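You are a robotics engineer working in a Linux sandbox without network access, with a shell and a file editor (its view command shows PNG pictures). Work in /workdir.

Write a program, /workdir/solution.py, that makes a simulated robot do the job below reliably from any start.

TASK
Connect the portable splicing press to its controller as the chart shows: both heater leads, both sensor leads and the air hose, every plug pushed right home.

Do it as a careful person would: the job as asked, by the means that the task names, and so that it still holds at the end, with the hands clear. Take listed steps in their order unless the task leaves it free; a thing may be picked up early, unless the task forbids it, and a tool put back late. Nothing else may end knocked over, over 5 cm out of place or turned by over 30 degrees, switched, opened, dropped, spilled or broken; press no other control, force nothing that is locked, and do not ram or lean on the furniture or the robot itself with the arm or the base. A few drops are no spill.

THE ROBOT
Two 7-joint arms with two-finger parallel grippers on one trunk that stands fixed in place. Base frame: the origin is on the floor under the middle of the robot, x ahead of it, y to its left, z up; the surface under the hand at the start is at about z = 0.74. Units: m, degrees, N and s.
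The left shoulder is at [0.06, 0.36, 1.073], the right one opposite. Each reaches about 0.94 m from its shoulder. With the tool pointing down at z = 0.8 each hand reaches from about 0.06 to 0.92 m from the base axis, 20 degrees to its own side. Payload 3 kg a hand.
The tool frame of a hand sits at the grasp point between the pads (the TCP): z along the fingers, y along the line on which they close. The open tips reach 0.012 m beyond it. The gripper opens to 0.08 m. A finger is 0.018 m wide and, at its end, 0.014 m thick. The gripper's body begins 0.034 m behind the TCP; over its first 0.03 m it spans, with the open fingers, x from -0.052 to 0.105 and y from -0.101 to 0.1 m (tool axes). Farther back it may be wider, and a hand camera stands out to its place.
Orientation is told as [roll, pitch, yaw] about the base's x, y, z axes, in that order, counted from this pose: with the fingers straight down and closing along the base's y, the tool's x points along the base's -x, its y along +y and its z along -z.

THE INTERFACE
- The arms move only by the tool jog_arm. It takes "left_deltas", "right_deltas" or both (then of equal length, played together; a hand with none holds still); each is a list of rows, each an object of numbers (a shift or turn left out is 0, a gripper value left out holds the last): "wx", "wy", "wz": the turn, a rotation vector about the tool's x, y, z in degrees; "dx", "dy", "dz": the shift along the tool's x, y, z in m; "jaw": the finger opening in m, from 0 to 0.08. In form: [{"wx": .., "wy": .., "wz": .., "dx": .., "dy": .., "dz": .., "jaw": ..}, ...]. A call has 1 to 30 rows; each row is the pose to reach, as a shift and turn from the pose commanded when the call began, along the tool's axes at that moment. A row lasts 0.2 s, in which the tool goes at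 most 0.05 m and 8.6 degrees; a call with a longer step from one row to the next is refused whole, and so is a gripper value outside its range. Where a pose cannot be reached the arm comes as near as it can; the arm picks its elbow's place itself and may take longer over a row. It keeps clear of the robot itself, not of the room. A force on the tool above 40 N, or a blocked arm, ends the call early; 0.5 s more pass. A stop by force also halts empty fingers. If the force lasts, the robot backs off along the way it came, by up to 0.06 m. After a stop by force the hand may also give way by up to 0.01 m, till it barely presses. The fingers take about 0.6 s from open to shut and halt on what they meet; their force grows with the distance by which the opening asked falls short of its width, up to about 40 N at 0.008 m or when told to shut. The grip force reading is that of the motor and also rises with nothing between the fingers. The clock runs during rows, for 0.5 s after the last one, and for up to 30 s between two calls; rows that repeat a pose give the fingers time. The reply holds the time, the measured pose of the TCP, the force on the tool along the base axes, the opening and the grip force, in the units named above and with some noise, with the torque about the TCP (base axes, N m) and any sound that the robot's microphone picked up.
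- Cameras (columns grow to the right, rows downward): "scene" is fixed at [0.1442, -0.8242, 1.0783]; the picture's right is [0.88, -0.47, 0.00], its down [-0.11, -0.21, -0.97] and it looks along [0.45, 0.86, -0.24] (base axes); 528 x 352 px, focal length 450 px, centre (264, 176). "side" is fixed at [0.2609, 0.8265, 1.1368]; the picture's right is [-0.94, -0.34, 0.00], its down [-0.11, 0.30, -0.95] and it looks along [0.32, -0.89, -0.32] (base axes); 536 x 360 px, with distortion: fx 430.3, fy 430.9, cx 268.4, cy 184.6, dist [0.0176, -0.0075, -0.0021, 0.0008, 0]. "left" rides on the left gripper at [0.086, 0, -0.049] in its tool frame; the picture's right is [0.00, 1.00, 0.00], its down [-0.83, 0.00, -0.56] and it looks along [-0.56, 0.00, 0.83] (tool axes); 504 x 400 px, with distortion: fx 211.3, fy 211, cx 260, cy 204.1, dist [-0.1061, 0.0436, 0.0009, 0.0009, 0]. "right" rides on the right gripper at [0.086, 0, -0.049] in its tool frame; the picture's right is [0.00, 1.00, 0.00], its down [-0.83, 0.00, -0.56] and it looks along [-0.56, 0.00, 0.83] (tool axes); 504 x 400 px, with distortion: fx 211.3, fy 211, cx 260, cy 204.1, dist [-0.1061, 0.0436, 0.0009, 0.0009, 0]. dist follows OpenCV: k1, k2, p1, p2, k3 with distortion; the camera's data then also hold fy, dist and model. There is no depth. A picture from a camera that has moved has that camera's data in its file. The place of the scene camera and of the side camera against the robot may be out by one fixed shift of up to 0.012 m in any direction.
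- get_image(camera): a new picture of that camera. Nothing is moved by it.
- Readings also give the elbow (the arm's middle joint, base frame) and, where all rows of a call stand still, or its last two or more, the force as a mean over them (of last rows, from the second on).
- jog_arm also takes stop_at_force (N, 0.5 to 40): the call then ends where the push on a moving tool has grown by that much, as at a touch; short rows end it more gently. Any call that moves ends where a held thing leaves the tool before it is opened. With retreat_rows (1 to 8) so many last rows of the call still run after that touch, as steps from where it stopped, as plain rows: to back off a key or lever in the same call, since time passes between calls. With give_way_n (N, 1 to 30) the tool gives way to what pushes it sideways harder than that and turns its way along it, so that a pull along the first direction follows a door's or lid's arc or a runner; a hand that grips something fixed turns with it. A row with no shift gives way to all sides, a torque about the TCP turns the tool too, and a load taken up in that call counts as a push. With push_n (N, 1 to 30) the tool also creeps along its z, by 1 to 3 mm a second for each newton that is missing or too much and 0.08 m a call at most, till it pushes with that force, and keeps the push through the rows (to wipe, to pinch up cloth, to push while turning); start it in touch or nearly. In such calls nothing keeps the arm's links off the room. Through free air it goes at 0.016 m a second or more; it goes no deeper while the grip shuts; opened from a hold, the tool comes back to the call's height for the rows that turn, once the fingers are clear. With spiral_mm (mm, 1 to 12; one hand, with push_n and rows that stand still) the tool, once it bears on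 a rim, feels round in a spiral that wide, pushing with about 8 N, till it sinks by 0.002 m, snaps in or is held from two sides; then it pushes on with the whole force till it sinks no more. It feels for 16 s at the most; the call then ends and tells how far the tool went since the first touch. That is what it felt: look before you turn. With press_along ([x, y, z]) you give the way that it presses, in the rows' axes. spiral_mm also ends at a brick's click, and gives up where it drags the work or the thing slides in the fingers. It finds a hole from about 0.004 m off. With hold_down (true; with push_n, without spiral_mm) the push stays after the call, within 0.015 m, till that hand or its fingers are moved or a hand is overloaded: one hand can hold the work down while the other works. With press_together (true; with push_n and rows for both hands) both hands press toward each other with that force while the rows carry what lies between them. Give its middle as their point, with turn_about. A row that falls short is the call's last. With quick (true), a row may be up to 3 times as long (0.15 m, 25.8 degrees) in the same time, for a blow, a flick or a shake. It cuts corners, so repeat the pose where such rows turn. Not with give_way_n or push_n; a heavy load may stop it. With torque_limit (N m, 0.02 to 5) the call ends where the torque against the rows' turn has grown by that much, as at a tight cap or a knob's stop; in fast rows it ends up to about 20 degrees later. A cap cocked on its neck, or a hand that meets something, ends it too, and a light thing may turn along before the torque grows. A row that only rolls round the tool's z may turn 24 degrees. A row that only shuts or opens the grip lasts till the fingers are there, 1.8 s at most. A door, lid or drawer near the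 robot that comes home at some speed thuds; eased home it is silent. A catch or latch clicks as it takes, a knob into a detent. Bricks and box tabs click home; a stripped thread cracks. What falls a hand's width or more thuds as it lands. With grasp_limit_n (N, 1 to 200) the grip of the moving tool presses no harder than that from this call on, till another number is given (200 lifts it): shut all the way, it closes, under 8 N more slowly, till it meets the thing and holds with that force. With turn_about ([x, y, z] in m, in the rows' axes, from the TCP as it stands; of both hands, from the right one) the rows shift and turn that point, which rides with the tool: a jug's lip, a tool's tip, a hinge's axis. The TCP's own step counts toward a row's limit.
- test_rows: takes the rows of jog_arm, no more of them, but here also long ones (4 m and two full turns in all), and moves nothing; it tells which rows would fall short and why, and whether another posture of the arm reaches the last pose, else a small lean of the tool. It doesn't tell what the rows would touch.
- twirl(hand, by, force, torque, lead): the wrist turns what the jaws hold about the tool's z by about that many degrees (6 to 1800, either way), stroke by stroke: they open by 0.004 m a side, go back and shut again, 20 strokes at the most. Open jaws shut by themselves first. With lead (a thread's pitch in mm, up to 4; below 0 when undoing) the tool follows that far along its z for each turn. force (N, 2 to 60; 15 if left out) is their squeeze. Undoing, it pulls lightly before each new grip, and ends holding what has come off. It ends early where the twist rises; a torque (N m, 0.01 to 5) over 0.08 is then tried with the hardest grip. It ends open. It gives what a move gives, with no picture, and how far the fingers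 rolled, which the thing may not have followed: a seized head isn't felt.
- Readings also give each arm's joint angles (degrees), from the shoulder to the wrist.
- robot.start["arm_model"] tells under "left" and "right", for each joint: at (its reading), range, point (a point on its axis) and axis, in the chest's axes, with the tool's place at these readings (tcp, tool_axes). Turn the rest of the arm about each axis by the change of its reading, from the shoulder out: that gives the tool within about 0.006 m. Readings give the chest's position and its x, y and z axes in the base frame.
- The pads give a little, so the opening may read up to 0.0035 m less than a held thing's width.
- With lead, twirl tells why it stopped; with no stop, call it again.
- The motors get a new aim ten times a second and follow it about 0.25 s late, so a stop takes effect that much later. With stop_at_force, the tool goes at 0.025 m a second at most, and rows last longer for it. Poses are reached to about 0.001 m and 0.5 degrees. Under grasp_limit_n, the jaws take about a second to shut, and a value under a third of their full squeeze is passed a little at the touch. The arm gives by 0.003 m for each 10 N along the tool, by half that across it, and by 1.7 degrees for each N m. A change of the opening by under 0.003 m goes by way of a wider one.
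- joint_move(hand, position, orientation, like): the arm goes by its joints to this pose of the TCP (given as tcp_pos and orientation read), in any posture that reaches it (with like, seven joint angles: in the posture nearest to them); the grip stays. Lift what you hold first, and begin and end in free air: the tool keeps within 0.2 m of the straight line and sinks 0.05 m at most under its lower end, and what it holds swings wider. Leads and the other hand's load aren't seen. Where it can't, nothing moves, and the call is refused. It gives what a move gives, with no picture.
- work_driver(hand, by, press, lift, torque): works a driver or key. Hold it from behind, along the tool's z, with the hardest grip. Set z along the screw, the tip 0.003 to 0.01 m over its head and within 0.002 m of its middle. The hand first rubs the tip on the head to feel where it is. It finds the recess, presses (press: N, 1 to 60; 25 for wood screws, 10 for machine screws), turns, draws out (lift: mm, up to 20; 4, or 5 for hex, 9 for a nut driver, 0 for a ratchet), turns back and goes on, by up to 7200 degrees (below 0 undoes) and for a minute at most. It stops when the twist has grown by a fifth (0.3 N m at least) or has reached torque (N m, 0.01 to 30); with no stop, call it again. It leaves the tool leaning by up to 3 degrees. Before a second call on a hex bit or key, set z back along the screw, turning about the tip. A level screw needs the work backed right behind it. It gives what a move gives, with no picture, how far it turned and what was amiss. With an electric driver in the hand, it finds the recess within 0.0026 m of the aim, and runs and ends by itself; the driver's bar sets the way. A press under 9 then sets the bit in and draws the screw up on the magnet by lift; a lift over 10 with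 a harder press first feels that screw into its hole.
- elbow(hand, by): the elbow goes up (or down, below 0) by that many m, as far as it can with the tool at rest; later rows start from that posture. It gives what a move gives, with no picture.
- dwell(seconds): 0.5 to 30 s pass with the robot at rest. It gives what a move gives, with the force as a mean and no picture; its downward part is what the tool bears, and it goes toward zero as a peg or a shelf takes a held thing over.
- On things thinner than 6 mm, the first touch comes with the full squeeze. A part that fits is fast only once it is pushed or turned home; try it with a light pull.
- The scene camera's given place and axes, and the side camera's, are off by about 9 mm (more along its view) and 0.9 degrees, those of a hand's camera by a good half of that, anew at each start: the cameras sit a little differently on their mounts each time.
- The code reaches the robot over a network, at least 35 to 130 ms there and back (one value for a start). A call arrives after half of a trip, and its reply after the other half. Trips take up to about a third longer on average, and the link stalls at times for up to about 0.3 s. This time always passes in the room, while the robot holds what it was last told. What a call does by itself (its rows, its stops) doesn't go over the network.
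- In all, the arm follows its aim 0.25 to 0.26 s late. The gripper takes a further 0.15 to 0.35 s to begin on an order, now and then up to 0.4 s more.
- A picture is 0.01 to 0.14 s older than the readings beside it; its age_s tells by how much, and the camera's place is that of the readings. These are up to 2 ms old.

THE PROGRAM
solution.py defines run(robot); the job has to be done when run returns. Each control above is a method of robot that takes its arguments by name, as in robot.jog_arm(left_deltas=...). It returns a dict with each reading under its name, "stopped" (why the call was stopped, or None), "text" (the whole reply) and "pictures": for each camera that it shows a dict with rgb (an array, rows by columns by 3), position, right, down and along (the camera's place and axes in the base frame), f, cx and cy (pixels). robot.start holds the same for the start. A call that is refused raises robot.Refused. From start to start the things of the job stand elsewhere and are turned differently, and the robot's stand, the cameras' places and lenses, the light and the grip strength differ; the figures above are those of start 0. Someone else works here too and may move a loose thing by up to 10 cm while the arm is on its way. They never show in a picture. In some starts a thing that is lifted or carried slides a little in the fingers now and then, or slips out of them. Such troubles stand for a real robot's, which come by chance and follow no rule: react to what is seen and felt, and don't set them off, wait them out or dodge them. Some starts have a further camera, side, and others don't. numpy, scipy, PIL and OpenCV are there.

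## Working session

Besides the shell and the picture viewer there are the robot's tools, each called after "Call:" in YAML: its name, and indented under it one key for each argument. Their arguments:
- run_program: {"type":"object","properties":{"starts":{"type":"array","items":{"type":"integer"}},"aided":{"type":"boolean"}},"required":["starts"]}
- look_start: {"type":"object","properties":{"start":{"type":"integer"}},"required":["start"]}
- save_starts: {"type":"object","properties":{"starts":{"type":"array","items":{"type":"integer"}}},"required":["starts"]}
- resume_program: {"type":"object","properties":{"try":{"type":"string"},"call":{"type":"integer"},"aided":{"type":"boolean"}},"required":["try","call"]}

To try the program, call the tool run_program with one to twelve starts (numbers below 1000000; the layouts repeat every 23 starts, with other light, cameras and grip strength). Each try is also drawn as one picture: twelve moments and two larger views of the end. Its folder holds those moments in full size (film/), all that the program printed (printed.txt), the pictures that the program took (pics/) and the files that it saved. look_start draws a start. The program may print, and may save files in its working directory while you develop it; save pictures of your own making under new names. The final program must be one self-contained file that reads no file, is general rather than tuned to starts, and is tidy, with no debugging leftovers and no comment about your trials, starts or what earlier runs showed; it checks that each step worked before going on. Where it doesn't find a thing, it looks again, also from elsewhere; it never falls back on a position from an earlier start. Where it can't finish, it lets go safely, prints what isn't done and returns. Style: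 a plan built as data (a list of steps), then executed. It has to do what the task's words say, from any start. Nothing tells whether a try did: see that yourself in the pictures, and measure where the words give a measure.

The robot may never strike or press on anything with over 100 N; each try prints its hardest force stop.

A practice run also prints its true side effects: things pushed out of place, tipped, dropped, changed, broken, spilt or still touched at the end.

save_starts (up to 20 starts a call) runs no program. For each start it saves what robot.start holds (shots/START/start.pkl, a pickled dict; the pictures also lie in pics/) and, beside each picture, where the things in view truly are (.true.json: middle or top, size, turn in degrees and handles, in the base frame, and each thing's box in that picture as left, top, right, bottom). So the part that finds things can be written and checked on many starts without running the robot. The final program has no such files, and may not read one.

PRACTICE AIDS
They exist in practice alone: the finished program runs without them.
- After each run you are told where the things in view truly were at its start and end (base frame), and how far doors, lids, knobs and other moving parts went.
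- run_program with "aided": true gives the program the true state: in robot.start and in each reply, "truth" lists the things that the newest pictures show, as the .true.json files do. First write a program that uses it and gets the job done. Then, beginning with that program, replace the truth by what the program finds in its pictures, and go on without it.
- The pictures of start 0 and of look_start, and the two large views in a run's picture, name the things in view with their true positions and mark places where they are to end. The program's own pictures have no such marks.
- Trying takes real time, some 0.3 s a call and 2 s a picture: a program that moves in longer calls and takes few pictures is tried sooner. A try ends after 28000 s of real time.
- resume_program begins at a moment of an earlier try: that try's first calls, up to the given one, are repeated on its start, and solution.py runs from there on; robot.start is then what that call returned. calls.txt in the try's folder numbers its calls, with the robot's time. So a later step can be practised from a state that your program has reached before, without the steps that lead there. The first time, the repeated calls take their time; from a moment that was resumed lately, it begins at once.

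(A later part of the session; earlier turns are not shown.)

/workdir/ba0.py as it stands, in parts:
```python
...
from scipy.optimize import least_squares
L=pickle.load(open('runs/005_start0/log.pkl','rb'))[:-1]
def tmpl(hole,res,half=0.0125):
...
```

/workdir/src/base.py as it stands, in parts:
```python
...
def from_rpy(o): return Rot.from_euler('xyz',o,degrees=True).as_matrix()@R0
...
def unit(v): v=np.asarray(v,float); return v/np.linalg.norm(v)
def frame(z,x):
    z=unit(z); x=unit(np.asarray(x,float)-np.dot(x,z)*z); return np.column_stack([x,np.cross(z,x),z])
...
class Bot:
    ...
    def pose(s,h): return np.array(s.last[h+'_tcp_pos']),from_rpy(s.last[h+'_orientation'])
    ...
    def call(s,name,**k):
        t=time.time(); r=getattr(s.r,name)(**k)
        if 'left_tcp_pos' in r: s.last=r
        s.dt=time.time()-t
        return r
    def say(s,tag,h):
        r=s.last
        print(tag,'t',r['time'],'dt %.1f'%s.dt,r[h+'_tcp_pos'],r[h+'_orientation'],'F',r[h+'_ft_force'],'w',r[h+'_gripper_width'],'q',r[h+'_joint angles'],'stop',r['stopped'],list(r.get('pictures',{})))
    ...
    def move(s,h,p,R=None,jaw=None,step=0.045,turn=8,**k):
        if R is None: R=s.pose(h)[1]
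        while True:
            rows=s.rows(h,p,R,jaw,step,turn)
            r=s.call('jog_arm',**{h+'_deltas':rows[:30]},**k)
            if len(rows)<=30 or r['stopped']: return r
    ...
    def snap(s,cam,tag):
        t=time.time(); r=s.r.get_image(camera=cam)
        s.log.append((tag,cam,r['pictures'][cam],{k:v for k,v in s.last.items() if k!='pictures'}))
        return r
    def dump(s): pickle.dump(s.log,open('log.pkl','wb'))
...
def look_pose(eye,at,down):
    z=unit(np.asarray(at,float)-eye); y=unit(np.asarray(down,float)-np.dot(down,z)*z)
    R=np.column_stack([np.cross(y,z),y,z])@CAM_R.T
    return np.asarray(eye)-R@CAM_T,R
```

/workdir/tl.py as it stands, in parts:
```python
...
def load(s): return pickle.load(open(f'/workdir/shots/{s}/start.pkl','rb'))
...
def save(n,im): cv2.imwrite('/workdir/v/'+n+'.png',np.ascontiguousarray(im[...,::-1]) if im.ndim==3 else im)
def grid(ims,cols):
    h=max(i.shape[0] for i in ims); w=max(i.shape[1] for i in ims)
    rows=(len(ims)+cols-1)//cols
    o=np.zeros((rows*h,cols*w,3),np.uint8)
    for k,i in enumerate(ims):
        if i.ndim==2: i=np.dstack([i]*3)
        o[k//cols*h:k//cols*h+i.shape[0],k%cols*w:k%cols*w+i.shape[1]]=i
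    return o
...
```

View /workdir/v/a.png

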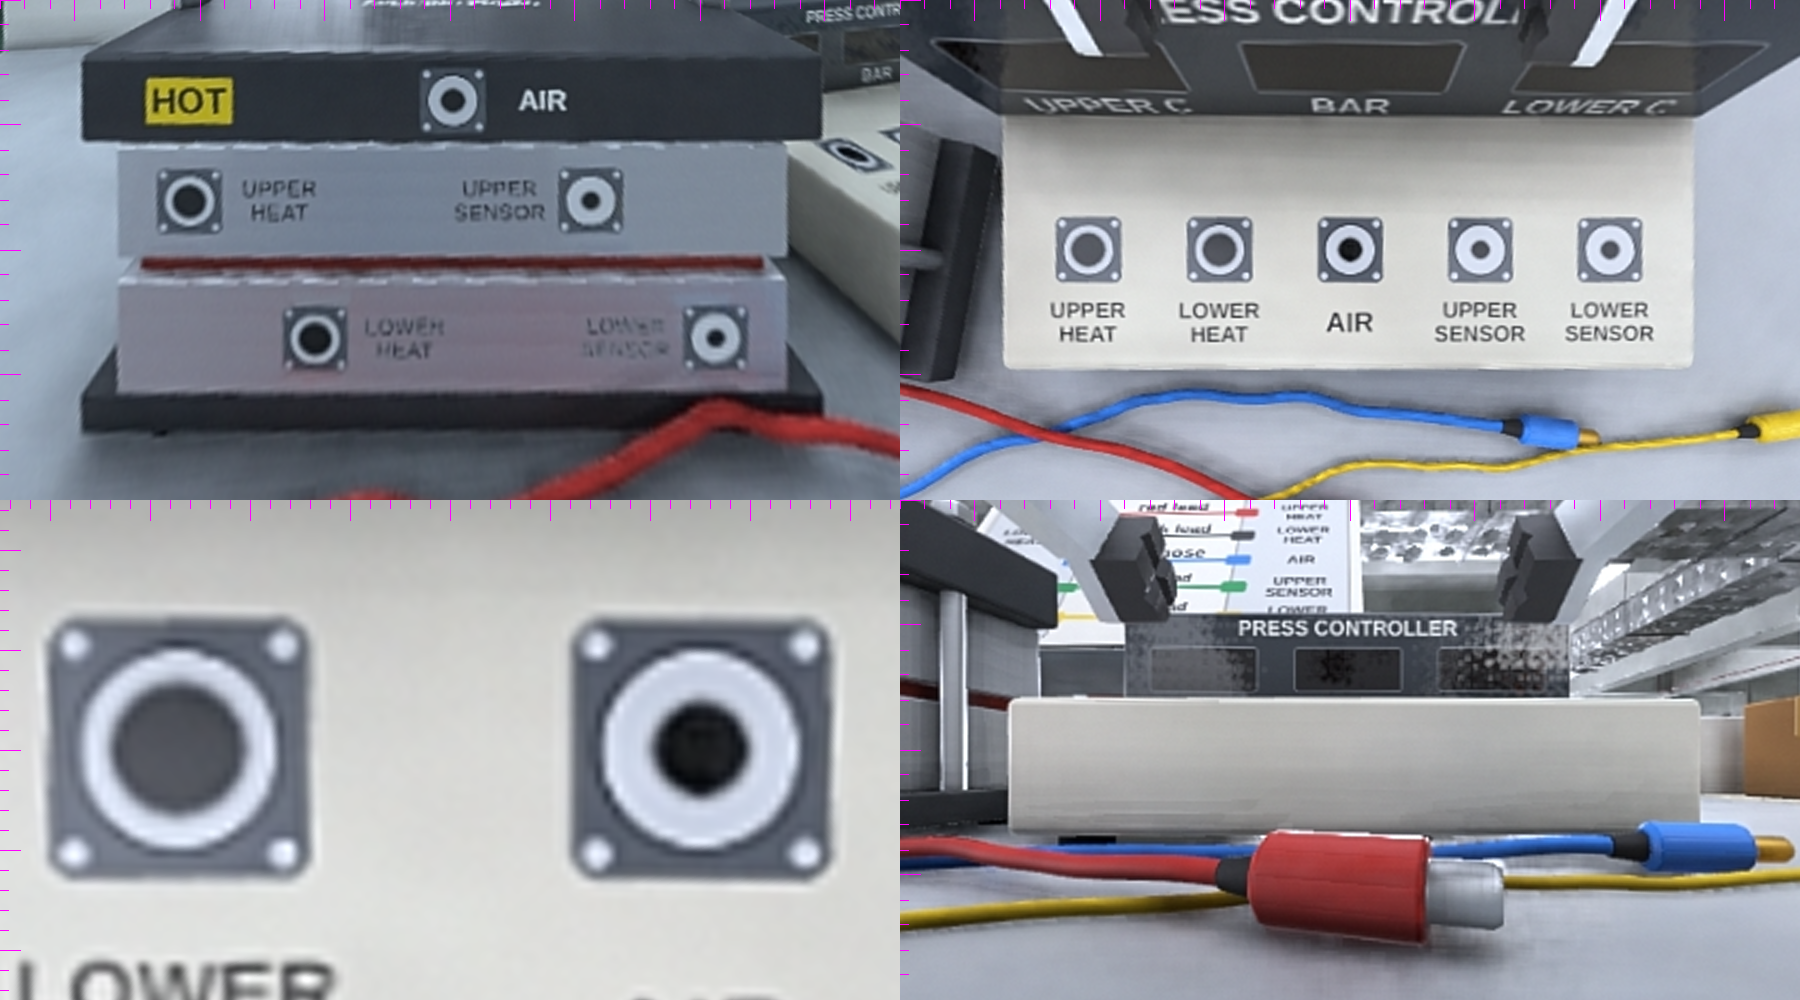

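```bash
cd /workdir; cat >> src/base.py <<'E'
def grasp(pin,up,th,side):
    pin=unit(pin); up=unit(up); t=np.radians(th)
    z=pin*np.sin(t)-up*np.cos(t); return frame(z,side*(pin*np.cos(t)+up*np.sin(t)))
Z=np.array([0,0,1.])
def settle(b,h,p,R,n=3,tol=0.0004):
    for i in range(n):
        if np.linalg.norm(b.pose(h)[0]-p)<tol: break
        rows=b.rows(h,p,R); b.call('jog_arm',**{h+'_deltas':rows+rows[-1:]})
    return ((b.pose(h)[0]-p)*1e3).round(1)
def tr(b,name,near):
    T=[t for t in b.r.get_image(camera='side')['truth'] if t['name'].startswith(name) and 'plug' in t['name']]
    t=min(T,key=lambda t:np.linalg.norm(np.array(t['centre'])-near)); return t['centre'],t['yaw'],t['tilt']
def extra(r): 
    return [l for l in r['text'].split('\n') if not l.startswith(('left_','right_','chest','time','left joints','right joints'))]
E
cat > src/e4.py <<'E'
def run(robot):
    b=Bot(robot); h='right'
    try:
        c=np.array([0.557,-0.425,0.747]); pin=unit([0.19,-0.982,0]); L=0.020; th=42
        R=grasp(pin,Z,th,1); p=c+pin*(0.0125-L); p[2]=0.7557
        b.move(h,p+Z*0.12,R,jaw=0.035); b.say('over',h); b.snap(h,'over')
        b.move(h,p+Z*0.02,R); print(settle(b,h,p+Z*0.02,R)); b.snap(h,'near')
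        b.move(h,p,R,step=0.005); b.say('down',h)
        b.call('jog_arm',right_deltas=[{'jaw':0.0}]*2); b.say('shut',h); print(b.last['right_grip_force']); b.snap(h,'shut')
        a,A=b.pose(h); tip=A.T@(c+pin*0.0255-a); ax=A.T@pin; print('tip',tip,ax)
        b.move(h,p+Z*0.12,R); b.say('up',h); b.snap(h,'up')
        S=np.array([0.7177,-0.2485,0.8012]); R2=grasp(-Z,[-1,-0.02,0],th,1)
        Rm=from_rpy([0,0,0])
        b.move(h,[0.62,-0.3,0.93],Rm); b.say('mid',h)
        def at(gap,off=(0,0,0)): return S+Z*gap+off-R2@tip
        b.move(h,at(0.05),R2); b.say('hover',h); b.snap(h,'hover')
        eye=S+[-0.06,0.22,0.09]; pl,Rl=look_pose(eye,S+Z*0.05,[0,0,1]); b.move('left',pl,Rl); b.say('watch','left')
        d=R2.T@-Z
        for off in [(0,0,0),(0,0.0015,0),(0.003,0,0)]:
            b.move(h,at(0.008,off),R2); print('off',off,settle(b,h,at(0.008,off),R2)); b.snap(h,'h8'); b.snap('left','h8')
            def depth(): 
                a,A=b.pose(h); return ((a+A@tip-S)*1e3).round(1)
            for k in range(12):
                r=b.call('jog_arm',right_deltas=[dict(zip(('dx','dy','dz'),map(float,d*0.002)))]*3)
                print(depth(),r['right_ft_force'],r['right_moment'],r['stopped'],extra(r))
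                if r['right_ft_force'][2]>22 or r['stopped']: break
            b.snap(h,'in'); b.snap('left','in')
            print('pull')
            for k in range(8):
                r=b.call('jog_arm',right_deltas=[dict(zip(('dx','dy','dz'),map(float,-d*0.002)))]*3)
                print(depth(),r['right_ft_force'],r['right_moment'],r['stopped'],extra(r))
                if r['right_ft_force'][2]<-20 or r['stopped']: break
            if r['right_ft_force'][2]<-20: break
        b.snap('left','end')
    finally:
        b.dump()
E
cat src/base.py src/e4.py > solution.py
cat > rs.sh <<'E'
#!/bin/bash
ls -d /workdir/runs/* | tail -${1:-1}
E
chmod +x rs.sh
```

```text
(no output)
```

Call:
run_program:
  starts: [0]
  aided: true

```text
start 0: the program ran to its end; ended at 98 s after 97 calls; force stops 0; side effects: sp upper sensor b is still touched; picture: runs/006_start0/film.png
truly, at the start (base frame, m): red heater lead middle [0.647, 0.095, 0.749]; red heater plug middle [0.655, 0.388, 0.75], turned 7.0 degrees; red heater plug middle [0.579, -0.192, 0.75], turned 163.0 degrees; black heater lead middle [0.499, 0.056, 0.745]; black heater plug middle [0.488, 0.353, 0.75], turned 2.0 degrees; black heater plug middle [0.508, -0.24, 0.75], turned -173.0 degrees; blue air hose middle [0.618, -0.013, 0.744]; blue air plug middle [0.602, 0.276, 0.748], turned -8.0 degrees; blue air plug middle [0.633, -0.302, 0.748], turned -6.0 degrees; green sensor lead middle [0.501, -0.137, 0.743]; green sensor plug middle [0.445, 0.151, 0.747], turned 11.0 degrees; green sensor plug middle [0.557, -0.425, 0.747], turned -169.0 degrees; yellow sensor lead middle [0.588, -0.138, 0.743]; yellow sensor plug middle [0.536, 0.151, 0.747], turned 10.0 degrees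; yellow sensor plug middle [0.638, -0.426, 0.747], turned -170.0 degrees; portable splicing press middle [0.74, 0.147, 0.824], turned -100.0 degrees
truly, at the end (base frame, m): red heater lead middle [0.647, 0.095, 0.749]; red heater plug middle [0.655, 0.388, 0.75], turned 7.0 degrees; red heater plug middle [0.579, -0.192, 0.75], turned 163.0 degrees; black heater lead middle [0.503, 0.057, 0.745]; black heater plug middle [0.491, 0.353, 0.75], turned -179.0 degrees; black heater plug middle [0.513, -0.24, 0.75], turned -4.0 degrees; blue air hose middle [0.618, -0.013, 0.744]; blue air plug middle [0.602, 0.276, 0.748], turned -8.0 degrees; blue air plug middle [0.633, -0.302, 0.748], turned -6.0 degrees; green sensor lead middle [0.594, -0.111, 0.786]; green sensor plug middle [0.453, 0.093, 0.747], turned 12.0 degrees; green sensor plug middle [0.721, -0.247, 0.831], turned -178.0 degrees; yellow sensor lead middle [0.588, -0.138, 0.743]; yellow sensor plug middle [0.536, 0.151, 0.747], turned 10.0 degrees; yellow sensor plug middle [0.638, -0.426, 0.747], turned -170.0 degrees; press controller middle [0.739, -0.195, 0.806], turned -89.0 degrees
 0.01, 0.02] None []
off (0, 0.0015, 0) [-0.2 -0.1  0. ]
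[0.1 1.6 5.7] [-1.0, -0.5, -0.4] [0.04, 0.02, -0.03] None []
[-0.2  1.5  3.7] [0.0, 0.3, 0.3] [-0.02, -0.01, -0.02] None []
[-0.   1.6  1.7] [-0.3, 0.3, 0.1] [-0.01, 0.02, 0.02] None []
[-0.1  1.7  0.4] [-0.9, 1.1, -0.3] [-0.06, 0.01, 0.04] None []
[ 0.   0.6 -1.2] [0.2, -2.6, 1.4] [-0.1, -0.01, -0.02] None []
[ 0.   0.4 -3. ] [0.4, -2.6, 2.5] [-0.12, -0.08, 0.0] None []
[-0.1  0.4 -5.5] [0.9, -3.1, 1.5] [-0.08, -0.05, -0.02] None []
[-0.   0.3 -6.2] [0.9, -2.9, 4.6] [-0.09, -0.08, 0.01] None []
[-0.1  0.3 -7.2] [0.4, -4.1, 6.5] [-0.08, -0.05, -0.01] None []
[ 0.1  0.2 -8.2] [-0.2, -2.9, 8.4] [-0.12, -0.04, -0.06] None []
[  0.3   0.4 -10.8] [-0.2, -3.4, 6.9] [-0.07, -0.09, -0.05] None ['heard: snap']
[  0.2   0.5 -12.2] [-0.5, -3.1, 5.9] [-0.11, -0.04, -0.01] None []
pull
[  0.3   0.5 -12.2] [0.5, -3.3, 4.4] [-0.07, -0.09, -0.05] None []
[  0.2   0.5 -12.3] [1.1, -2.6, 0.4] [-0.05, -0.07, -0.01] None []
[  0.3   0.5 -12.3] [2.5, -2.5, -2.6] [-0.04, -0.07, -0.01] None []
[  0.2   0.5 -12.2] [3.8, -1.9, -6.6] [-0.1, -0.07, -0.01] None []
[ -0.    0.2 -10.4] [3.6, -2.6, -6.3] [-0.07, -0.05, 0.03] None []
[ 0.1  0.4 -8.8] [3.7, -2.0, -7.1] [-0.08, -0.02, -0.06] None []
[-0.   0.5 -4. ] [0.2, -2.6, -2.7] [-0.09, 0.0, -0.02] None []
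[ 0.1  0.8 -0.9] [0.8, -3.8, 0.1] [-0.08, -0.02, -0.02] None ['heard: pop']
off (0.003, 0, 0) [0.1 0.4 0.4]
[3.  0.9 6.8] [-1.6, -1.8, -0.4] [0.17, -0.08, 0.32] None []
[3.1 0.8 4.7] [-0.2, -1.8, 0.4] [0.14, 0.03, 0.07] None []
[2.9 1.3 2.6] [0.0, 0.3, -1.3] [0.01, -0.02, -0.02] None []
[3.1 1.5 0.7] [-1.0, -0.8, 1.2] [0.02, -0.01, 0.02] None []
[3.1 1.6 0.6] [-0.3, 0.4, 4.3] [-0.04, 0.0, 0.01] None []
[3.3 1.6 0.6] [-1.1, -0.4, 8.1] [-0.02, -0.08, -0.04] None []
[3.6 1.6 0.6] [-1.3, -0.9, 11.6] [-0.04, -0.02, 0.0] None []
[3.7 1.7 0.5] [-3.7, -0.8, 15.1] [-0.02, -0.03, 0.01] None []
[3.6 1.7 0.5] [-3.1, -0.1, 17.9] [0.01, -0.08, -0.02] None []
[3.6 1.7 0.5] [-1.4, -1.4, 22.1] [0.0, -0.18, -0.01] None []
pull
[3.6 1.8 0.4] [-3.5, -1.4, 19.4] [-0.01, -0.03, 0.04] None []
[3.7 1.8 0.5] [-1.2, 0.3, 14.8] [0.01, -0.1, -0.01] None []
[3.6 1.8 0.6] [-2.3, -0.6, 11.3] [-0.04, -0.03, 0.02] None []
[3.6 1.7 0.6] [0.0, 0.6, 7.7] [0.0, -0.09, -0.01] None []
[3.5 1.6 0.6] [0.2, 1.9, 4.7] [0.04, -0.06, 0.02] None []
[3.3 1.4 0.7] [0.0, 0.8, 0.1] [-0.01, 0.01, 0.01] None []
[3.2 1.1 2.5] [0.4, 0.3, 0.0] [-0.01, 0.02, 0.04] None []
[2.7 0.4 4.6] [-0.1, 0.1, -0.7] [0.01, -0.05, 0.03] None []
```

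```bash
cd /workdir; head -32 runs/006_start0/printed.txt | cut -c1-200; cat > sh.py <<'E'
import sys
from tl import *
run=glob.glob('runs/%s*'%sys.argv[1])[-1]
L=pickle.load(open(run+'/log.pkl','rb'))
idx=[int(a) for a in sys.argv[2:]] or range(len(L))
ims=[]
for i in idx:
    l=L[i]; im=(l[2]['rgb'][::-1,::-1] if l[1] in('left','right') else l[2]['rgb']).copy()
    cv2.putText(im,'%d %s %s'%(i,l[1][0],l[0]),(5,im.shape[0]-8),0,0.6,(255,0,255),2); ims.append(im)
save('a',grid(ims,4 if len(ims)>6 else 3 if len(ims)>4 else 2)); print(len(L))
E
python3 sh.py 006 0 1 2 3 4 5 6 7 8 14 15 16
```

```text
over t 3.4 dt 2.1 [0.5555, -0.4167, 0.8754] [0.3, 42.1, 101.3] F [-0.2, 0.0, -0.4] w 0.0353 q [3.8, 13.5, -0.9, 136.1, -65.9, 46.5, -44.0] stop None []
[0.6 0.4 0.3]
down t 9.1 dt 1.2 [0.5549, -0.4164, 0.7556] [-0.6, 41.9, 100.5] F [-0.4, 0.9, -0.1] w 0.0353 q [5.1, 31.8, -3.3, 129.5, -77.1, 40.8, -27.9] stop None []
shut t 10.5 dt 1.3 [0.5544, -0.4173, 0.7556] [-0.6, 41.9, 100.5] F [0.7, 0.2, -0.3] w 0.0127 q [5.1, 31.7, -3.3, 129.6, -77.2, 40.7, -27.9] stop None []
39.9
tip [ 0.01922389 -0.00105202  0.02881551] [ 0.74428855 -0.00086787  0.66785763]
up t 11.9 dt 3.2 [0.5563, -0.4178, 0.8763] [0.2, 42.0, 101.4] F [0.6, 0.6, 0.4] w 0.0127 q [3.9, 13.4, -1.1, 136.1, -65.8, 46.2, -44.3] stop None []
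mid t 15.3 dt 8.2 [0.6215, -0.2997, 0.9291] [0.1, 0.3, -0.2] F [1.1, -0.3, -1.5] w 0.0126 q [2.3, 13.7, 3.9, 123.2, -1.2, 43.4, 7.2] stop None []
hover t 17.4 dt 4.5 [0.7093, -0.2493, 0.8847] [-0.5, -48.3, 1.6] F [-0.1, -0.5, -0.6] w 0.0126 q [40.6, 37.9, -33.7, 127.4, -10.0, -27.7, 31.1] stop None []
watch t 20.2 dt 3.9 [0.6845, -0.1185, 0.918] [0.1, -45.5, -74.5] F [0.5, 0.8, 0.3] w 0.0799 q [1.5, 51.5, 42.5, 93.5, 11.6, 12.5, -63.2] stop None []
off (0, 0, 0) [-0.6  0.  -0.3]
[-0.5  0.2  6.7] [-0.4, -0.8, -0.3] [-0.01, -0.01, 0.02] None []
[-0.4  0.1  4.5] [0.5, 0.1, 0.0] [0.0, -0.04, -0.03] None []
[-0.6  0.3  2.9] [0.3, -0.6, 0.0] [0.01, -0.03, 0.01] None []
[-0.5  0.2  0.9] [0.7, -0.7, 0.4] [0.0, 0.0, 0.0] None []
[ 0.   0.3 -0.9] [2.1, -0.8, 0.4] [-0.02, -0.03, 0.04] None []
[ 0.2  0.1 -2.8] [0.8, -0.1, 0.6] [0.0, -0.06, -0.01] None []
[-0.1  0.2 -3.4] [0.9, 1.7, 2.9] [0.05, -0.07, 0.05] None []
[ 0.1  0.1 -5.9] [0.7, 1.2, 3.5] [0.0, -0.04, -0.02] None []
[ 0.2  0.1 -7. ] [0.0, 0.6, 6.7] [-0.04, -0.01, -0.03] None []
[ 0.1  0.1 -7.7] [0.0, 0.2, 7.3] [0.02, -0.03, 0.02] None []
[ 0.2  0.3 -8.3] [-1.4, 0.1, 8.8] [0.01, -0.09, 0.0] None []
[  0.1   0.1 -11.8] [0.1, -0.5, 6.2] [0.02, -0.06, 0.01] None ['heard: snap']
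pull
[ -0.    0.1 -11.8] [3.3, -1.0, 2.7] [-0.03, -0.11, -0.01] None []
[  0.    0.1 -11.9] [-0.1, 1.0, -2.6] [0.02, -0.05, 0.01] None []
[ -0.    0.1 -11.7] [0.9, 1.9, -6.4] [0.04, 0.0, 0.03] None []
[  0.3   0.2 -10.9] [2.7, 2.5, -6.1] [0.04, 0.02, 0.06] None []
[-0.   0.  -8.5] [2.9, 2.1, -6.7] [0.07, -0.04, 0.01] None []
[-0.1  0.2 -2.3] [2.1, 0.5, 0.4] [0.01, -0.07, -0.02] None ['heard: pop']
[-0.   0.1 -1.2] [1.3, 0.6, 0.5] [0.01, -0.02, -0.01] None []
[-0.   0.1  0.7] [-1.0, -0.6, -0.7] [-0.01, 0.01, 0.02] None []
18
```

View /workdir/v/a.png

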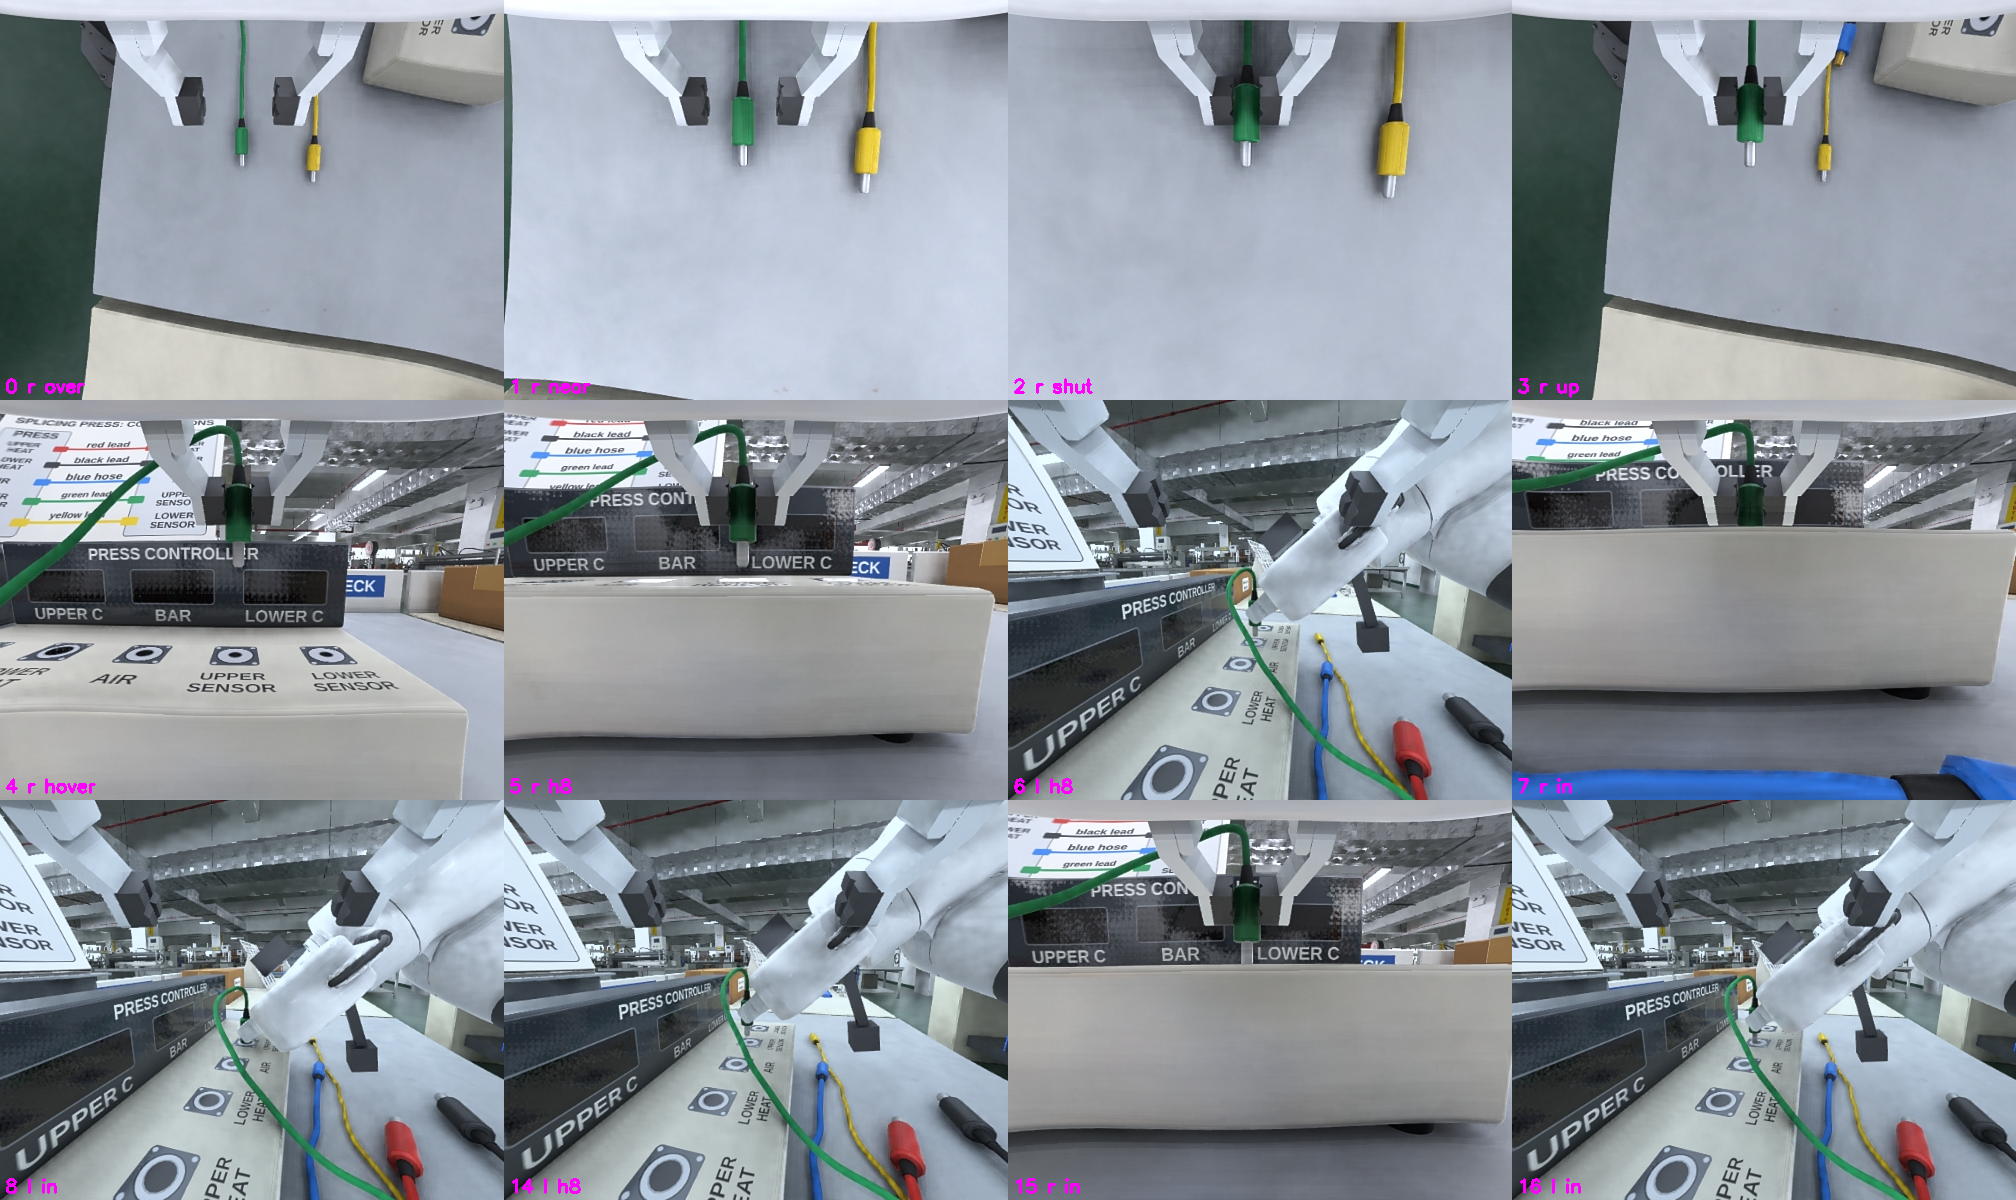

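```bash
cd /workdir; cat > src/e5.py <<'E'
def run(robot):
    b=Bot(robot); h='left'
    a=np.radians(-10.118); n=np.array([np.cos(a),np.sin(a),0]); l=np.cross(Z,n)
    try:
        for name,c,yaw,half,r_,S,L in [('yellow',[0.536,0.151,0.747],10,0.0255,0.007,[0.6617,0.053,0.7848],0.025),
                                  ('black',[0.488,0.353,0.75],2,0.0285,0.01,[0.6898,0.2107,0.7846],0.027),
                                  ('blue',[0.602,0.276,0.748],-8,0.0255,0.008,[0.6802,0.1564,0.8798],0.023)]:
            c=np.array(c); S=np.array(S); y=np.radians(yaw); pin=np.array([-np.sin(y),np.cos(y),0]); th=30
            R=grasp(pin,Z,th,-1); p=c+pin*(half-0.013-L); p[2]=0.7557
            b.move(h,p+Z*0.12,from_rpy([0,0,0]),jaw=0.035)
            b.move(h,p+Z*0.12,R,jaw=0.035); b.say('over',h); b.snap(h,'over')
            b.move(h,p+Z*0.015,R); print(settle(b,h,p+Z*0.015,R)); b.snap(h,'near')
            b.move(h,p,R,step=0.005); b.say('down',h)
            b.call('jog_arm',left_deltas=[{'jaw':0.0}]*2); b.say('shut',h)
            a,A=b.pose(h); tip=A.T@(c+pin*half-a); tip[1]=0
            b.move(h,p+Z*0.1,R); b.say('up',h); b.snap(h,'up')
            R2=grasp(n,Z,th,-1)
            def at(gap,off=(0,0,0)): return S-n*gap+off-R2@tip
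            b.move(h,at(0.06)+Z*0.05,R2); b.say('hover',h)
            eye=S-n*0.10-l*0.2+Z*0.03; pl,Rl=look_pose(eye,S-n*0.02+Z*0.03,[0,0,1]); 
            if name=='yellow': b.move('right',pl+Z*0.1,Rl)
            b.move('right',pl,Rl); b.say('watch','right')
            d=R2.T@n
            def depth(): 
                a,A=b.pose(h); return ((a+A@tip-S)@np.column_stack([-n,l,Z])*1e3).round(1)
            b.move(h,at(0.008),R2); print(settle(b,h,at(0.008),R2)); b.snap(h,'h8'); b.snap('right','h8')
            for k in range(16):
                r=b.call('jog_arm',left_deltas=[dict(zip(('dx','dy','dz'),map(float,d*0.002)))]*3)
                if k>2: print(depth(),r['left_ft_force'],r['left_moment'],r['stopped'],extra(r))
                if r['left_ft_force'][0]<-22 or r['stopped']: break
            b.snap('right','in')
            print('pull')
            for k in range(9):
                r=b.call('jog_arm',left_deltas=[dict(zip(('dx','dy','dz'),map(float,-d*0.003)))]*3)
                print(depth(),r['left_ft_force'],r['stopped'],extra(r))
                if r['left_ft_force'][0]>22 or r['stopped']: break
            off=l*0.0025+Z*0.002
            b.move(h,at(0.006),R2); b.move(h,at(0.004,off),R2); print(depth())
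            r=b.call('jog_arm',left_deltas=[{}]*3,push_n=18,spiral_mm=6,press_along=[float(x) for x in d]); print('spiral',r['time'],b.dt,depth(),r['left_ft_force'],r['stopped'],extra(r))
            b.snap('right','sp')
            b.call('jog_arm',left_deltas=[{'jaw':2*r_+0.012}]*2); print(extra(b.last))
            a,A=b.pose(h); b.move(h,a-n*0.01+Z*0.05); b.move(h,a-n*0.08+Z*0.15); print(extra(b.last))
            b.snap('right','done')
    finally:
        b.dump()
E
cat src/base.py src/e5.py > solution.py
```

```text
(no output)
```

Call:
run_program:
  starts: [0]

```text
start 0: the program ran to its end; ended at 172 s after 147 calls; force stops 9, the hardest at 41 N; side effects: none; picture: runs/007_start0/film.png
truly, at the start (base frame, m): red heater lead middle [0.647, 0.095, 0.749]; red heater plug middle [0.655, 0.388, 0.75], turned 7.0 degrees; red heater plug middle [0.579, -0.192, 0.75], turned 163.0 degrees; black heater lead middle [0.499, 0.056, 0.745]; black heater plug middle [0.488, 0.353, 0.75], turned 2.0 degrees; black heater plug middle [0.508, -0.24, 0.75], turned -173.0 degrees; blue air hose middle [0.618, -0.013, 0.744]; blue air plug middle [0.602, 0.276, 0.748], turned -8.0 degrees; blue air plug middle [0.633, -0.302, 0.748], turned -6.0 degrees; green sensor lead middle [0.501, -0.137, 0.743]; green sensor plug middle [0.445, 0.151, 0.747], turned 11.0 degrees; green sensor plug middle [0.557, -0.425, 0.747], turned -169.0 degrees; yellow sensor lead middle [0.588, -0.138, 0.743]; yellow sensor plug middle [0.536, 0.151, 0.747], turned 10.0 degrees; yellow sensor plug middle [0.638, -0.426, 0.747], turned -170.0 degrees; portable splicing press middle [0.74, 0.147, 0.824], turned -100.0 degrees
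truly, at the end (base frame, m): red heater lead middle [0.647, 0.095, 0.749]; red heater plug middle [0.655, 0.389, 0.75], turned 7.0 degrees; red heater plug middle [0.58, -0.192, 0.75], turned 163.0 degrees; black heater lead middle [0.516, 0.049, 0.753]; black heater plug middle [0.675, 0.214, 0.785], turned -101.0 degrees; black heater plug middle [0.508, -0.232, 0.75], turned -177.0 degrees; blue air hose middle [0.618, -0.013, 0.744]; blue air plug middle [0.602, 0.276, 0.748], turned -5.0 degrees; blue air plug middle [0.633, -0.302, 0.748], turned -6.0 degrees; green sensor lead middle [0.501, -0.137, 0.743]; green sensor plug middle [0.447, 0.152, 0.747], turned 12.0 degrees; green sensor plug middle [0.557, -0.425, 0.747], turned -170.0 degrees; yellow sensor lead middle [0.574, -0.132, 0.743]; yellow sensor plug middle [0.63, 0.096, 0.747], turned -74.0 degrees; yellow sensor plug middle [0.635, -0.409, 0.747], turned -170.0 degrees; portable splicing press middle [0.74, 0.147, 0.824], turned -100.0 degrees
[72.0, -4.4, -53.7, 139.3, -26.7, 18.0, 31.1] stop None []
watch t 120.6 dt 0.7 [0.5941, 0.053, 0.9529] [0.3, -55.7, 57.8] F [-0.2, -0.1, -0.3] w 0.0799 q [44.0, 22.1, -5.3, 113.6, 120.6, 19.7, -131.3] stop None []
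[-0.2 -0.6 -0.1]
[ 0.3 -0.4 -0.3] [-0.3, 0.2, 0.3] [-0.01, 0.0, 0.0] None ['stops so far: 9, the hardest at 41 N']
[-1.6 -0.5 -0.6] [-0.1, -0.3, -0.1] [0.03, 0.0, 0.0] None ['stops so far: 9, the hardest at 41 N']
[-3.8 -0.2 -0.5] [-0.5, -0.4, 0.4] [0.0, -0.01, 0.03] None ['stops so far: 9, the hardest at 41 N']
[-5.6 -0.9 -0.3] [-0.4, 0.2, -0.6] [0.03, -0.01, 0.0] None ['stops so far: 9, the hardest at 41 N']
[-7.6  0.4 -0.3] [0.4, -0.6, -0.3] [0.01, 0.02, 0.0] None ['stops so far: 9, the hardest at 41 N']
[-9.3 -0.5 -0.2] [-0.6, -0.1, 0.0] [-0.02, 0.02, -0.01] None ['stops so far: 9, the hardest at 41 N']
[-12.2  -0.4  -0. ] [0.9, 0.4, 0.2] [0.02, 0.0, 0.0] None ['stops so far: 9, the hardest at 41 N']
[-13.7  -1.    0.3] [-0.5, 0.7, 0.4] [0.02, 0.01, 0.0] None ['stops so far: 9, the hardest at 41 N']
[-16.   -0.7   0.1] [-0.2, -0.5, 0.1] [-0.01, -0.01, 0.01] None ['stops so far: 9, the hardest at 41 N']
[-17.7  -0.9   0.1] [0.5, -0.4, -0.2] [-0.01, 0.04, -0.01] None ['stops so far: 9, the hardest at 41 N']
[-19.9  -0.5  -0.1] [0.2, -0.1, -0.5] [-0.01, 0.0, -0.01] None ['stops so far: 9, the hardest at 41 N']
[-22.   -0.4  -0. ] [-0.7, 0.0, 0.5] [0.02, -0.04, -0.02] None ['stops so far: 9, the hardest at 41 N']
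[-23.7   0.   -0.4] [0.8, 0.1, 0.3] [-0.01, 0.01, -0.01] None ['stops so far: 9, the hardest at 41 N']
pull
[-20.6  -0.4  -0.3] [-0.2, 0.2, 0.0] None ['stops so far: 9, the hardest at 41 N']
[-17.9  -1.   -0.3] [0.7, -0.2, 0.1] None ['stops so far: 9, the hardest at 41 N']
[-14.3  -0.9  -0.1] [0.2, 0.0, -0.1] None ['stops so far: 9, the hardest at 41 N']
[-11.1  -0.8  -0.4] [0.4, -0.7, -0.3] None ['stops so far: 9, the hardest at 41 N']
[-8.5 -1.  -0.3] [0.0, 0.6, 0.0] None ['stops so far: 9, the hardest at 41 N']
[-5.3 -1.  -0.4] [0.0, -0.6, -0.3] None ['stops so far: 9, the hardest at 41 N']
[-2.5 -1.2 -0.5] [0.3, -0.1, 0.9] None ['stops so far: 9, the hardest at 41 N']
[-0.2 -1.2 -0.5] [0.3, -0.4, 0.4] None ['stops so far: 9, the hardest at 41 N']
[ 3.2 -1.1 -0. ] [0.2, 0.1, -0.5] None ['stops so far: 9, the hardest at 41 N']
[3.2 1.3 2.4]
spiral 168.2 11.299478769302368 [-76.5   2.2   2.5] [0.6, -0.2, 0.2] None ['stops so far: 9, the hardest at 41 N']
['stops so far: 9, the hardest at 41 N']
['stops so far: 9, the hardest at 41 N']
```

```bash
cd /workdir; head -76 runs/007_start0/printed.txt | cut -c1-190 | sed "s/'stops so far[^']*'//" ; python3 sh.py 007 0 1 2 4 5 6 10 12 13 14 16 17
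```

```text
over t 4.8 dt 2.1 [0.5393, 0.1393, 0.8766] [0.0, -29.9, 100.1] F [-0.6, 0.1, -0.1] w 0.0357 q [87.7, 43.0, -60.5, 116.5, 15.5, 61.2, 118.7] stop None []
[ 0.1 -0.2 -0.5]
down t 10.2 dt 0.6 [0.5385, 0.1386, 0.756] [-0.1, -30.1, 100.0] F [0.0, 1.3, 0.7] w 0.0357 q [86.6, 63.6, -56.5, 112.4, 36.3, 56.3, 110.6] stop None []
shut t 11.5 dt 1.0 [0.5385, 0.1389, 0.7559] [0.0, -30.1, 100.0] F [0.2, -0.3, -0.1] w 0.0126 q [86.6, 63.6, -56.5, 112.4, 36.3, 56.3, 110.6] stop None []
up t 12.7 dt 2.8 [0.5375, 0.1382, 0.856] [0.0, -30.1, 100.0] F [-0.6, 0.6, -0.2] w 0.0126 q [93.4, 55.5, -67.0, 115.6, 30.0, 63.7, 109.8] stop None []
hover t 16.1 dt 6.9 [0.5654, 0.0707, 0.8432] [-0.2, -29.9, -10.2] F [-0.4, -1.0, 0.8] w 0.0125 q [60.9, 28.8, -28.6, 136.5, 1.0, -9.2, 27.3] stop None []
watch t 20.1 dt 3.2 [0.5782, -0.0506, 0.8969] [1.5, -56.3, 56.6] F [-0.4, 0.5, -0.4] w 0.0801 q [38.8, 19.3, -10.5, 127.3, 125.0, 32.6, -143.1] stop stopped in row 3 (right hand): the force 
[-3.   2.2 -2.5]
pull
[11.1  2.1 -2.7] [-30.1, 15.8, -0.3] None []
[12.5  2.2 -2.1] [-28.0, 16.4, -1.7] None []
[14.   2.5 -1.2] [-25.2, 17.1, -3.0] None []
[14.8  3.1 -0.4] [-23.0, 17.4, -4.4] None []
[15.6  2.6  0.3] [-19.4, 16.6, -4.6] None []
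[17.3  2.9  0.6] [-17.3, 18.0, -8.3] None []
[19.9  3.8  0.5] [-15.1, 17.9, -8.5] None []
[22.   4.3  0.3] [-12.8, 18.1, -8.5] None []
[24.4  5.3  0.4] [-11.8, 17.5, -8.3] None []
[10.2  2.2 -1. ]
spiral 40.0 4.141263484954834 [15.6 21.6 -1.5] [0.6, -0.1, -1.2] None ['the left tool went since the first touch: [-0.0019, 0.0157, 0.0013]', ]
[]
[, 'stopped in row 3 (right hand): the force on the tool passed its limit at 41 N (the readings are from after the stop) (hand on the other arm); the co
over t 48.8 dt 1.7 [0.4894, 0.3415, 0.8765] [0.2, -29.8, 92.2] F [0.4, -0.1, -0.2] w 0.0353 q [86.1, 19.8, -73.4, 146.4, -16.4, 37.0, 118.5] stop None []
[-0.2  0.1 -0.3]
down t 53.2 dt 0.8 [0.4883, 0.3415, 0.7551] [0.1, -29.7, 92.1] F [0.6, -0.4, 0.0] w 0.0353 q [70.4, 44.2, -49.5, 142.8, 16.9, 21.5, 101.5] stop None []
shut t 54.5 dt 1.2 [0.4878, 0.3419, 0.7553] [0.0, -30.0, 91.9] F [-0.9, 0.9, 0.0] w 0.0188 q [70.7, 44.4, -49.6, 143.0, 16.8, 21.1, 101.6] stop None []
up t 55.7 dt 2.4 [0.4875, 0.3405, 0.8547] [0.0, -30.0, 91.9] F [-0.8, -0.7, -1.1] w 0.0188 q [89.9, 34.9, -72.5, 147.0, 9.2, 32.7, 101.4] stop None []
hover t 58.9 dt 4.7 [0.5928, 0.229, 0.8418] [0.1, -30.2, -10.0] F [-0.1, -0.5, -0.8] w 0.0188 q [37.2, 26.5, -30.8, 140.0, -40.7, -18.2, 45.2] stop None []
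watch t 60.4 dt 2.2 [0.5975, 0.0719, 0.8723] [0.6, -55.9, 57.9] F [0.0, 0.0, -0.2] w 0.0799 q [45.2, 33.2, -6.6, 108.1, 131.5, 23.9, -141.5] stop stopped in row 4 (right hand): the force on 
[-0.1  0.  -0.1]
[ 1.1  0.6 -0.4] [-0.5, 0.7, 0.0] [0.01, 0.04, 0.04] None []
[-1.7  0.7 -0.4] [0.1, -0.2, -0.4] [0.03, -0.05, -0.01] None []
[-3.2  0.4  0. ] [-1.4, -1.9, -0.4] [-0.03, -0.02, -0.06] None []
[-4.1  0.8  0.2] [-2.6, -1.4, 0.6] [-0.01, 0.01, -0.02] None []
[-6.1  0.7  0.3] [-3.7, -0.9, 1.0] [-0.02, -0.01, -0.06] None []
[-7.2  0.4 -0. ] [-6.5, -1.7, 1.7] [-0.02, -0.07, -0.12] None []
[-8.1  0.6 -0.1] [-8.7, -0.9, 1.5] [0.03, -0.03, -0.07] None []
[-9.   0.7  0. ] [-13.1, 0.7, 2.7] [-0.02, -0.08, -0.05] None []
[-11.6   0.4  -0.1] [-12.1, 2.3, 2.7] [0.0, -0.05, -0.03] None []
[-12.9   0.7  -0.2] [-11.9, -0.5, 2.4] [0.0, -0.03, -0.04] None ['heard: snap', ]
[-13.8   0.7  -0.1] [-16.8, 1.8, 4.6] [-0.03, -0.02, -0.08] None []
[-13.8   0.7  -0.2] [-20.6, 3.2, 4.9] [-0.02, -0.02, -0.08] None []
[-13.9   0.8  -0.3] [-27.5, 4.7, 6.8] [-0.04, 0.0, -0.07] None []
pull
[-13.9   0.8  -0.2] [-18.1, 2.4, 5.8] None []
[-13.9   0.7  -0.3] [-9.7, -0.7, 2.8] None []
[-13.8   0.8  -0.2] [-0.2, -0.9, 0.6] None []
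[-13.7   0.8  -0.1] [8.2, -0.6, -0.8] None []
[-12.1   0.8  -0. ] [11.3, -2.8, -1.9] None []
[-7.2  0.7 -0.2] [4.2, -0.7, 0.0] None []
[-2.3  1.1 -0.1] [-0.1, 0.8, -1.4] None ['heard: pop', ]
[ 1.   0.8 -0.1] [0.5, 0.0, -0.5] None []
[ 3.4  0.7 -0.3] [-0.3, 0.0, -0.6] None []
[3.7 2.3 1.3]
spiral 100.4 8.71092438697815 [-13.7   0.7   0.1] [-1.4, -0.6, -0.7] stopped in row 3 (left hand): it sank and bears again, or is held from two sides; the commanded pose is now the measured 
[]
[]
over t 108.4 dt 2.2 [0.6007, 0.2656, 0.875] [-0.1, -30.0, 82.1] F [-0.2, -0.4, -0.8] w 0.0349 q [49.8, 24.4, -34.0, 123.9, -23.9, 43.4, 118.4] stop None []
[ 5.3 -1.2 87.3]
down t 114.0 dt 1.6 [0.6035, 0.2632, 0.8435] [-9.5, -27.3, 85.8] F [-0.9, -0.2, -1.2] w 0.0349 q [61.7, 31.6, -46.0, 129.3, -14.9, 26.3, 117.4] stop stopped in row 5 (left hand): the force o
shut t 115.4 dt 1.1 [0.6047, 0.2618, 0.85] [-10.7, -26.5, 86.7] F [-0.5, 0.2, -0.8] w 0.0002 q [62.2, 30.6, -46.7, 129.8, -15.1, 25.7, 118.0] stop None []
up t 116.4 dt 1.4 [0.5997, 0.264, 0.862] [-3.3, -28.9, 83.2] F [-7.0, 1.3, 14.0] w 0.0002 q [66.3, 32.1, -50.2, 126.8, -8.3, 35.2, 109.3] stop None []
hover t 119.6 dt 2.2 [0.5858, 0.1732, 1.0194] [1.1, -27.3, -10.2] F [0.2, 0.4, -0.3] w 0.0002 q [72.0, -4.4, -53.7, 139.3, -26.7, 18.0, 31.1] stop None []
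watch t 120.6 dt 0.7 [0.5941, 0.053, 0.9529] [0.3, -55.7, 57.8] F [-0.2, -0.1, -0.3] w 0.0799 q [44.0, 22.1, -5.3, 113.6, 120.6, 19.7, -131.3] stop None []
[-0.2 -0.6 -0.1]
[ 0.3 -0.4 -0.3] [-0.3, 0.2, 0.3] [-0.01, 0.0, 0.0] None []
[-1.6 -0.5 -0.6] [-0.1, -0.3, -0.1] [0.03, 0.0, 0.0] None []
[-3.8 -0.2 -0.5] [-0.5, -0.4, 0.4] [0.0, -0.01, 0.03] None []
[-5.6 -0.9 -0.3] [-0.4, 0.2, -0.6] [0.03, -0.01, 0.0] None []
[-7.6  0.4 -0.3] [0.4, -0.6, -0.3] [0.01, 0.02, 0.0] None []
[-9.3 -0.5 -0.2] [-0.6, -0.1, 0.0] [-0.02, 0.02, -0.01] None []
[-12.2  -0.4  -0. ] [0.9, 0.4, 0.2] [0.02, 0.0, 0.0] None []
[-13.7  -1.    0.3] [-0.5, 0.7, 0.4] [0.02, 0.01, 0.0] None []
[-16.   -0.7   0.1] [-0.2, -0.5, 0.1] [-0.01, -0.01, 0.01] None []
[-17.7  -0.9   0.1] [0.5, -0.4, -0.2] [-0.01, 0.04, -0.01] None []
[-19.9  -0.5  -0.1] [0.2, -0.1, -0.5] [-0.01, 0.0, -0.01] None []
24
```

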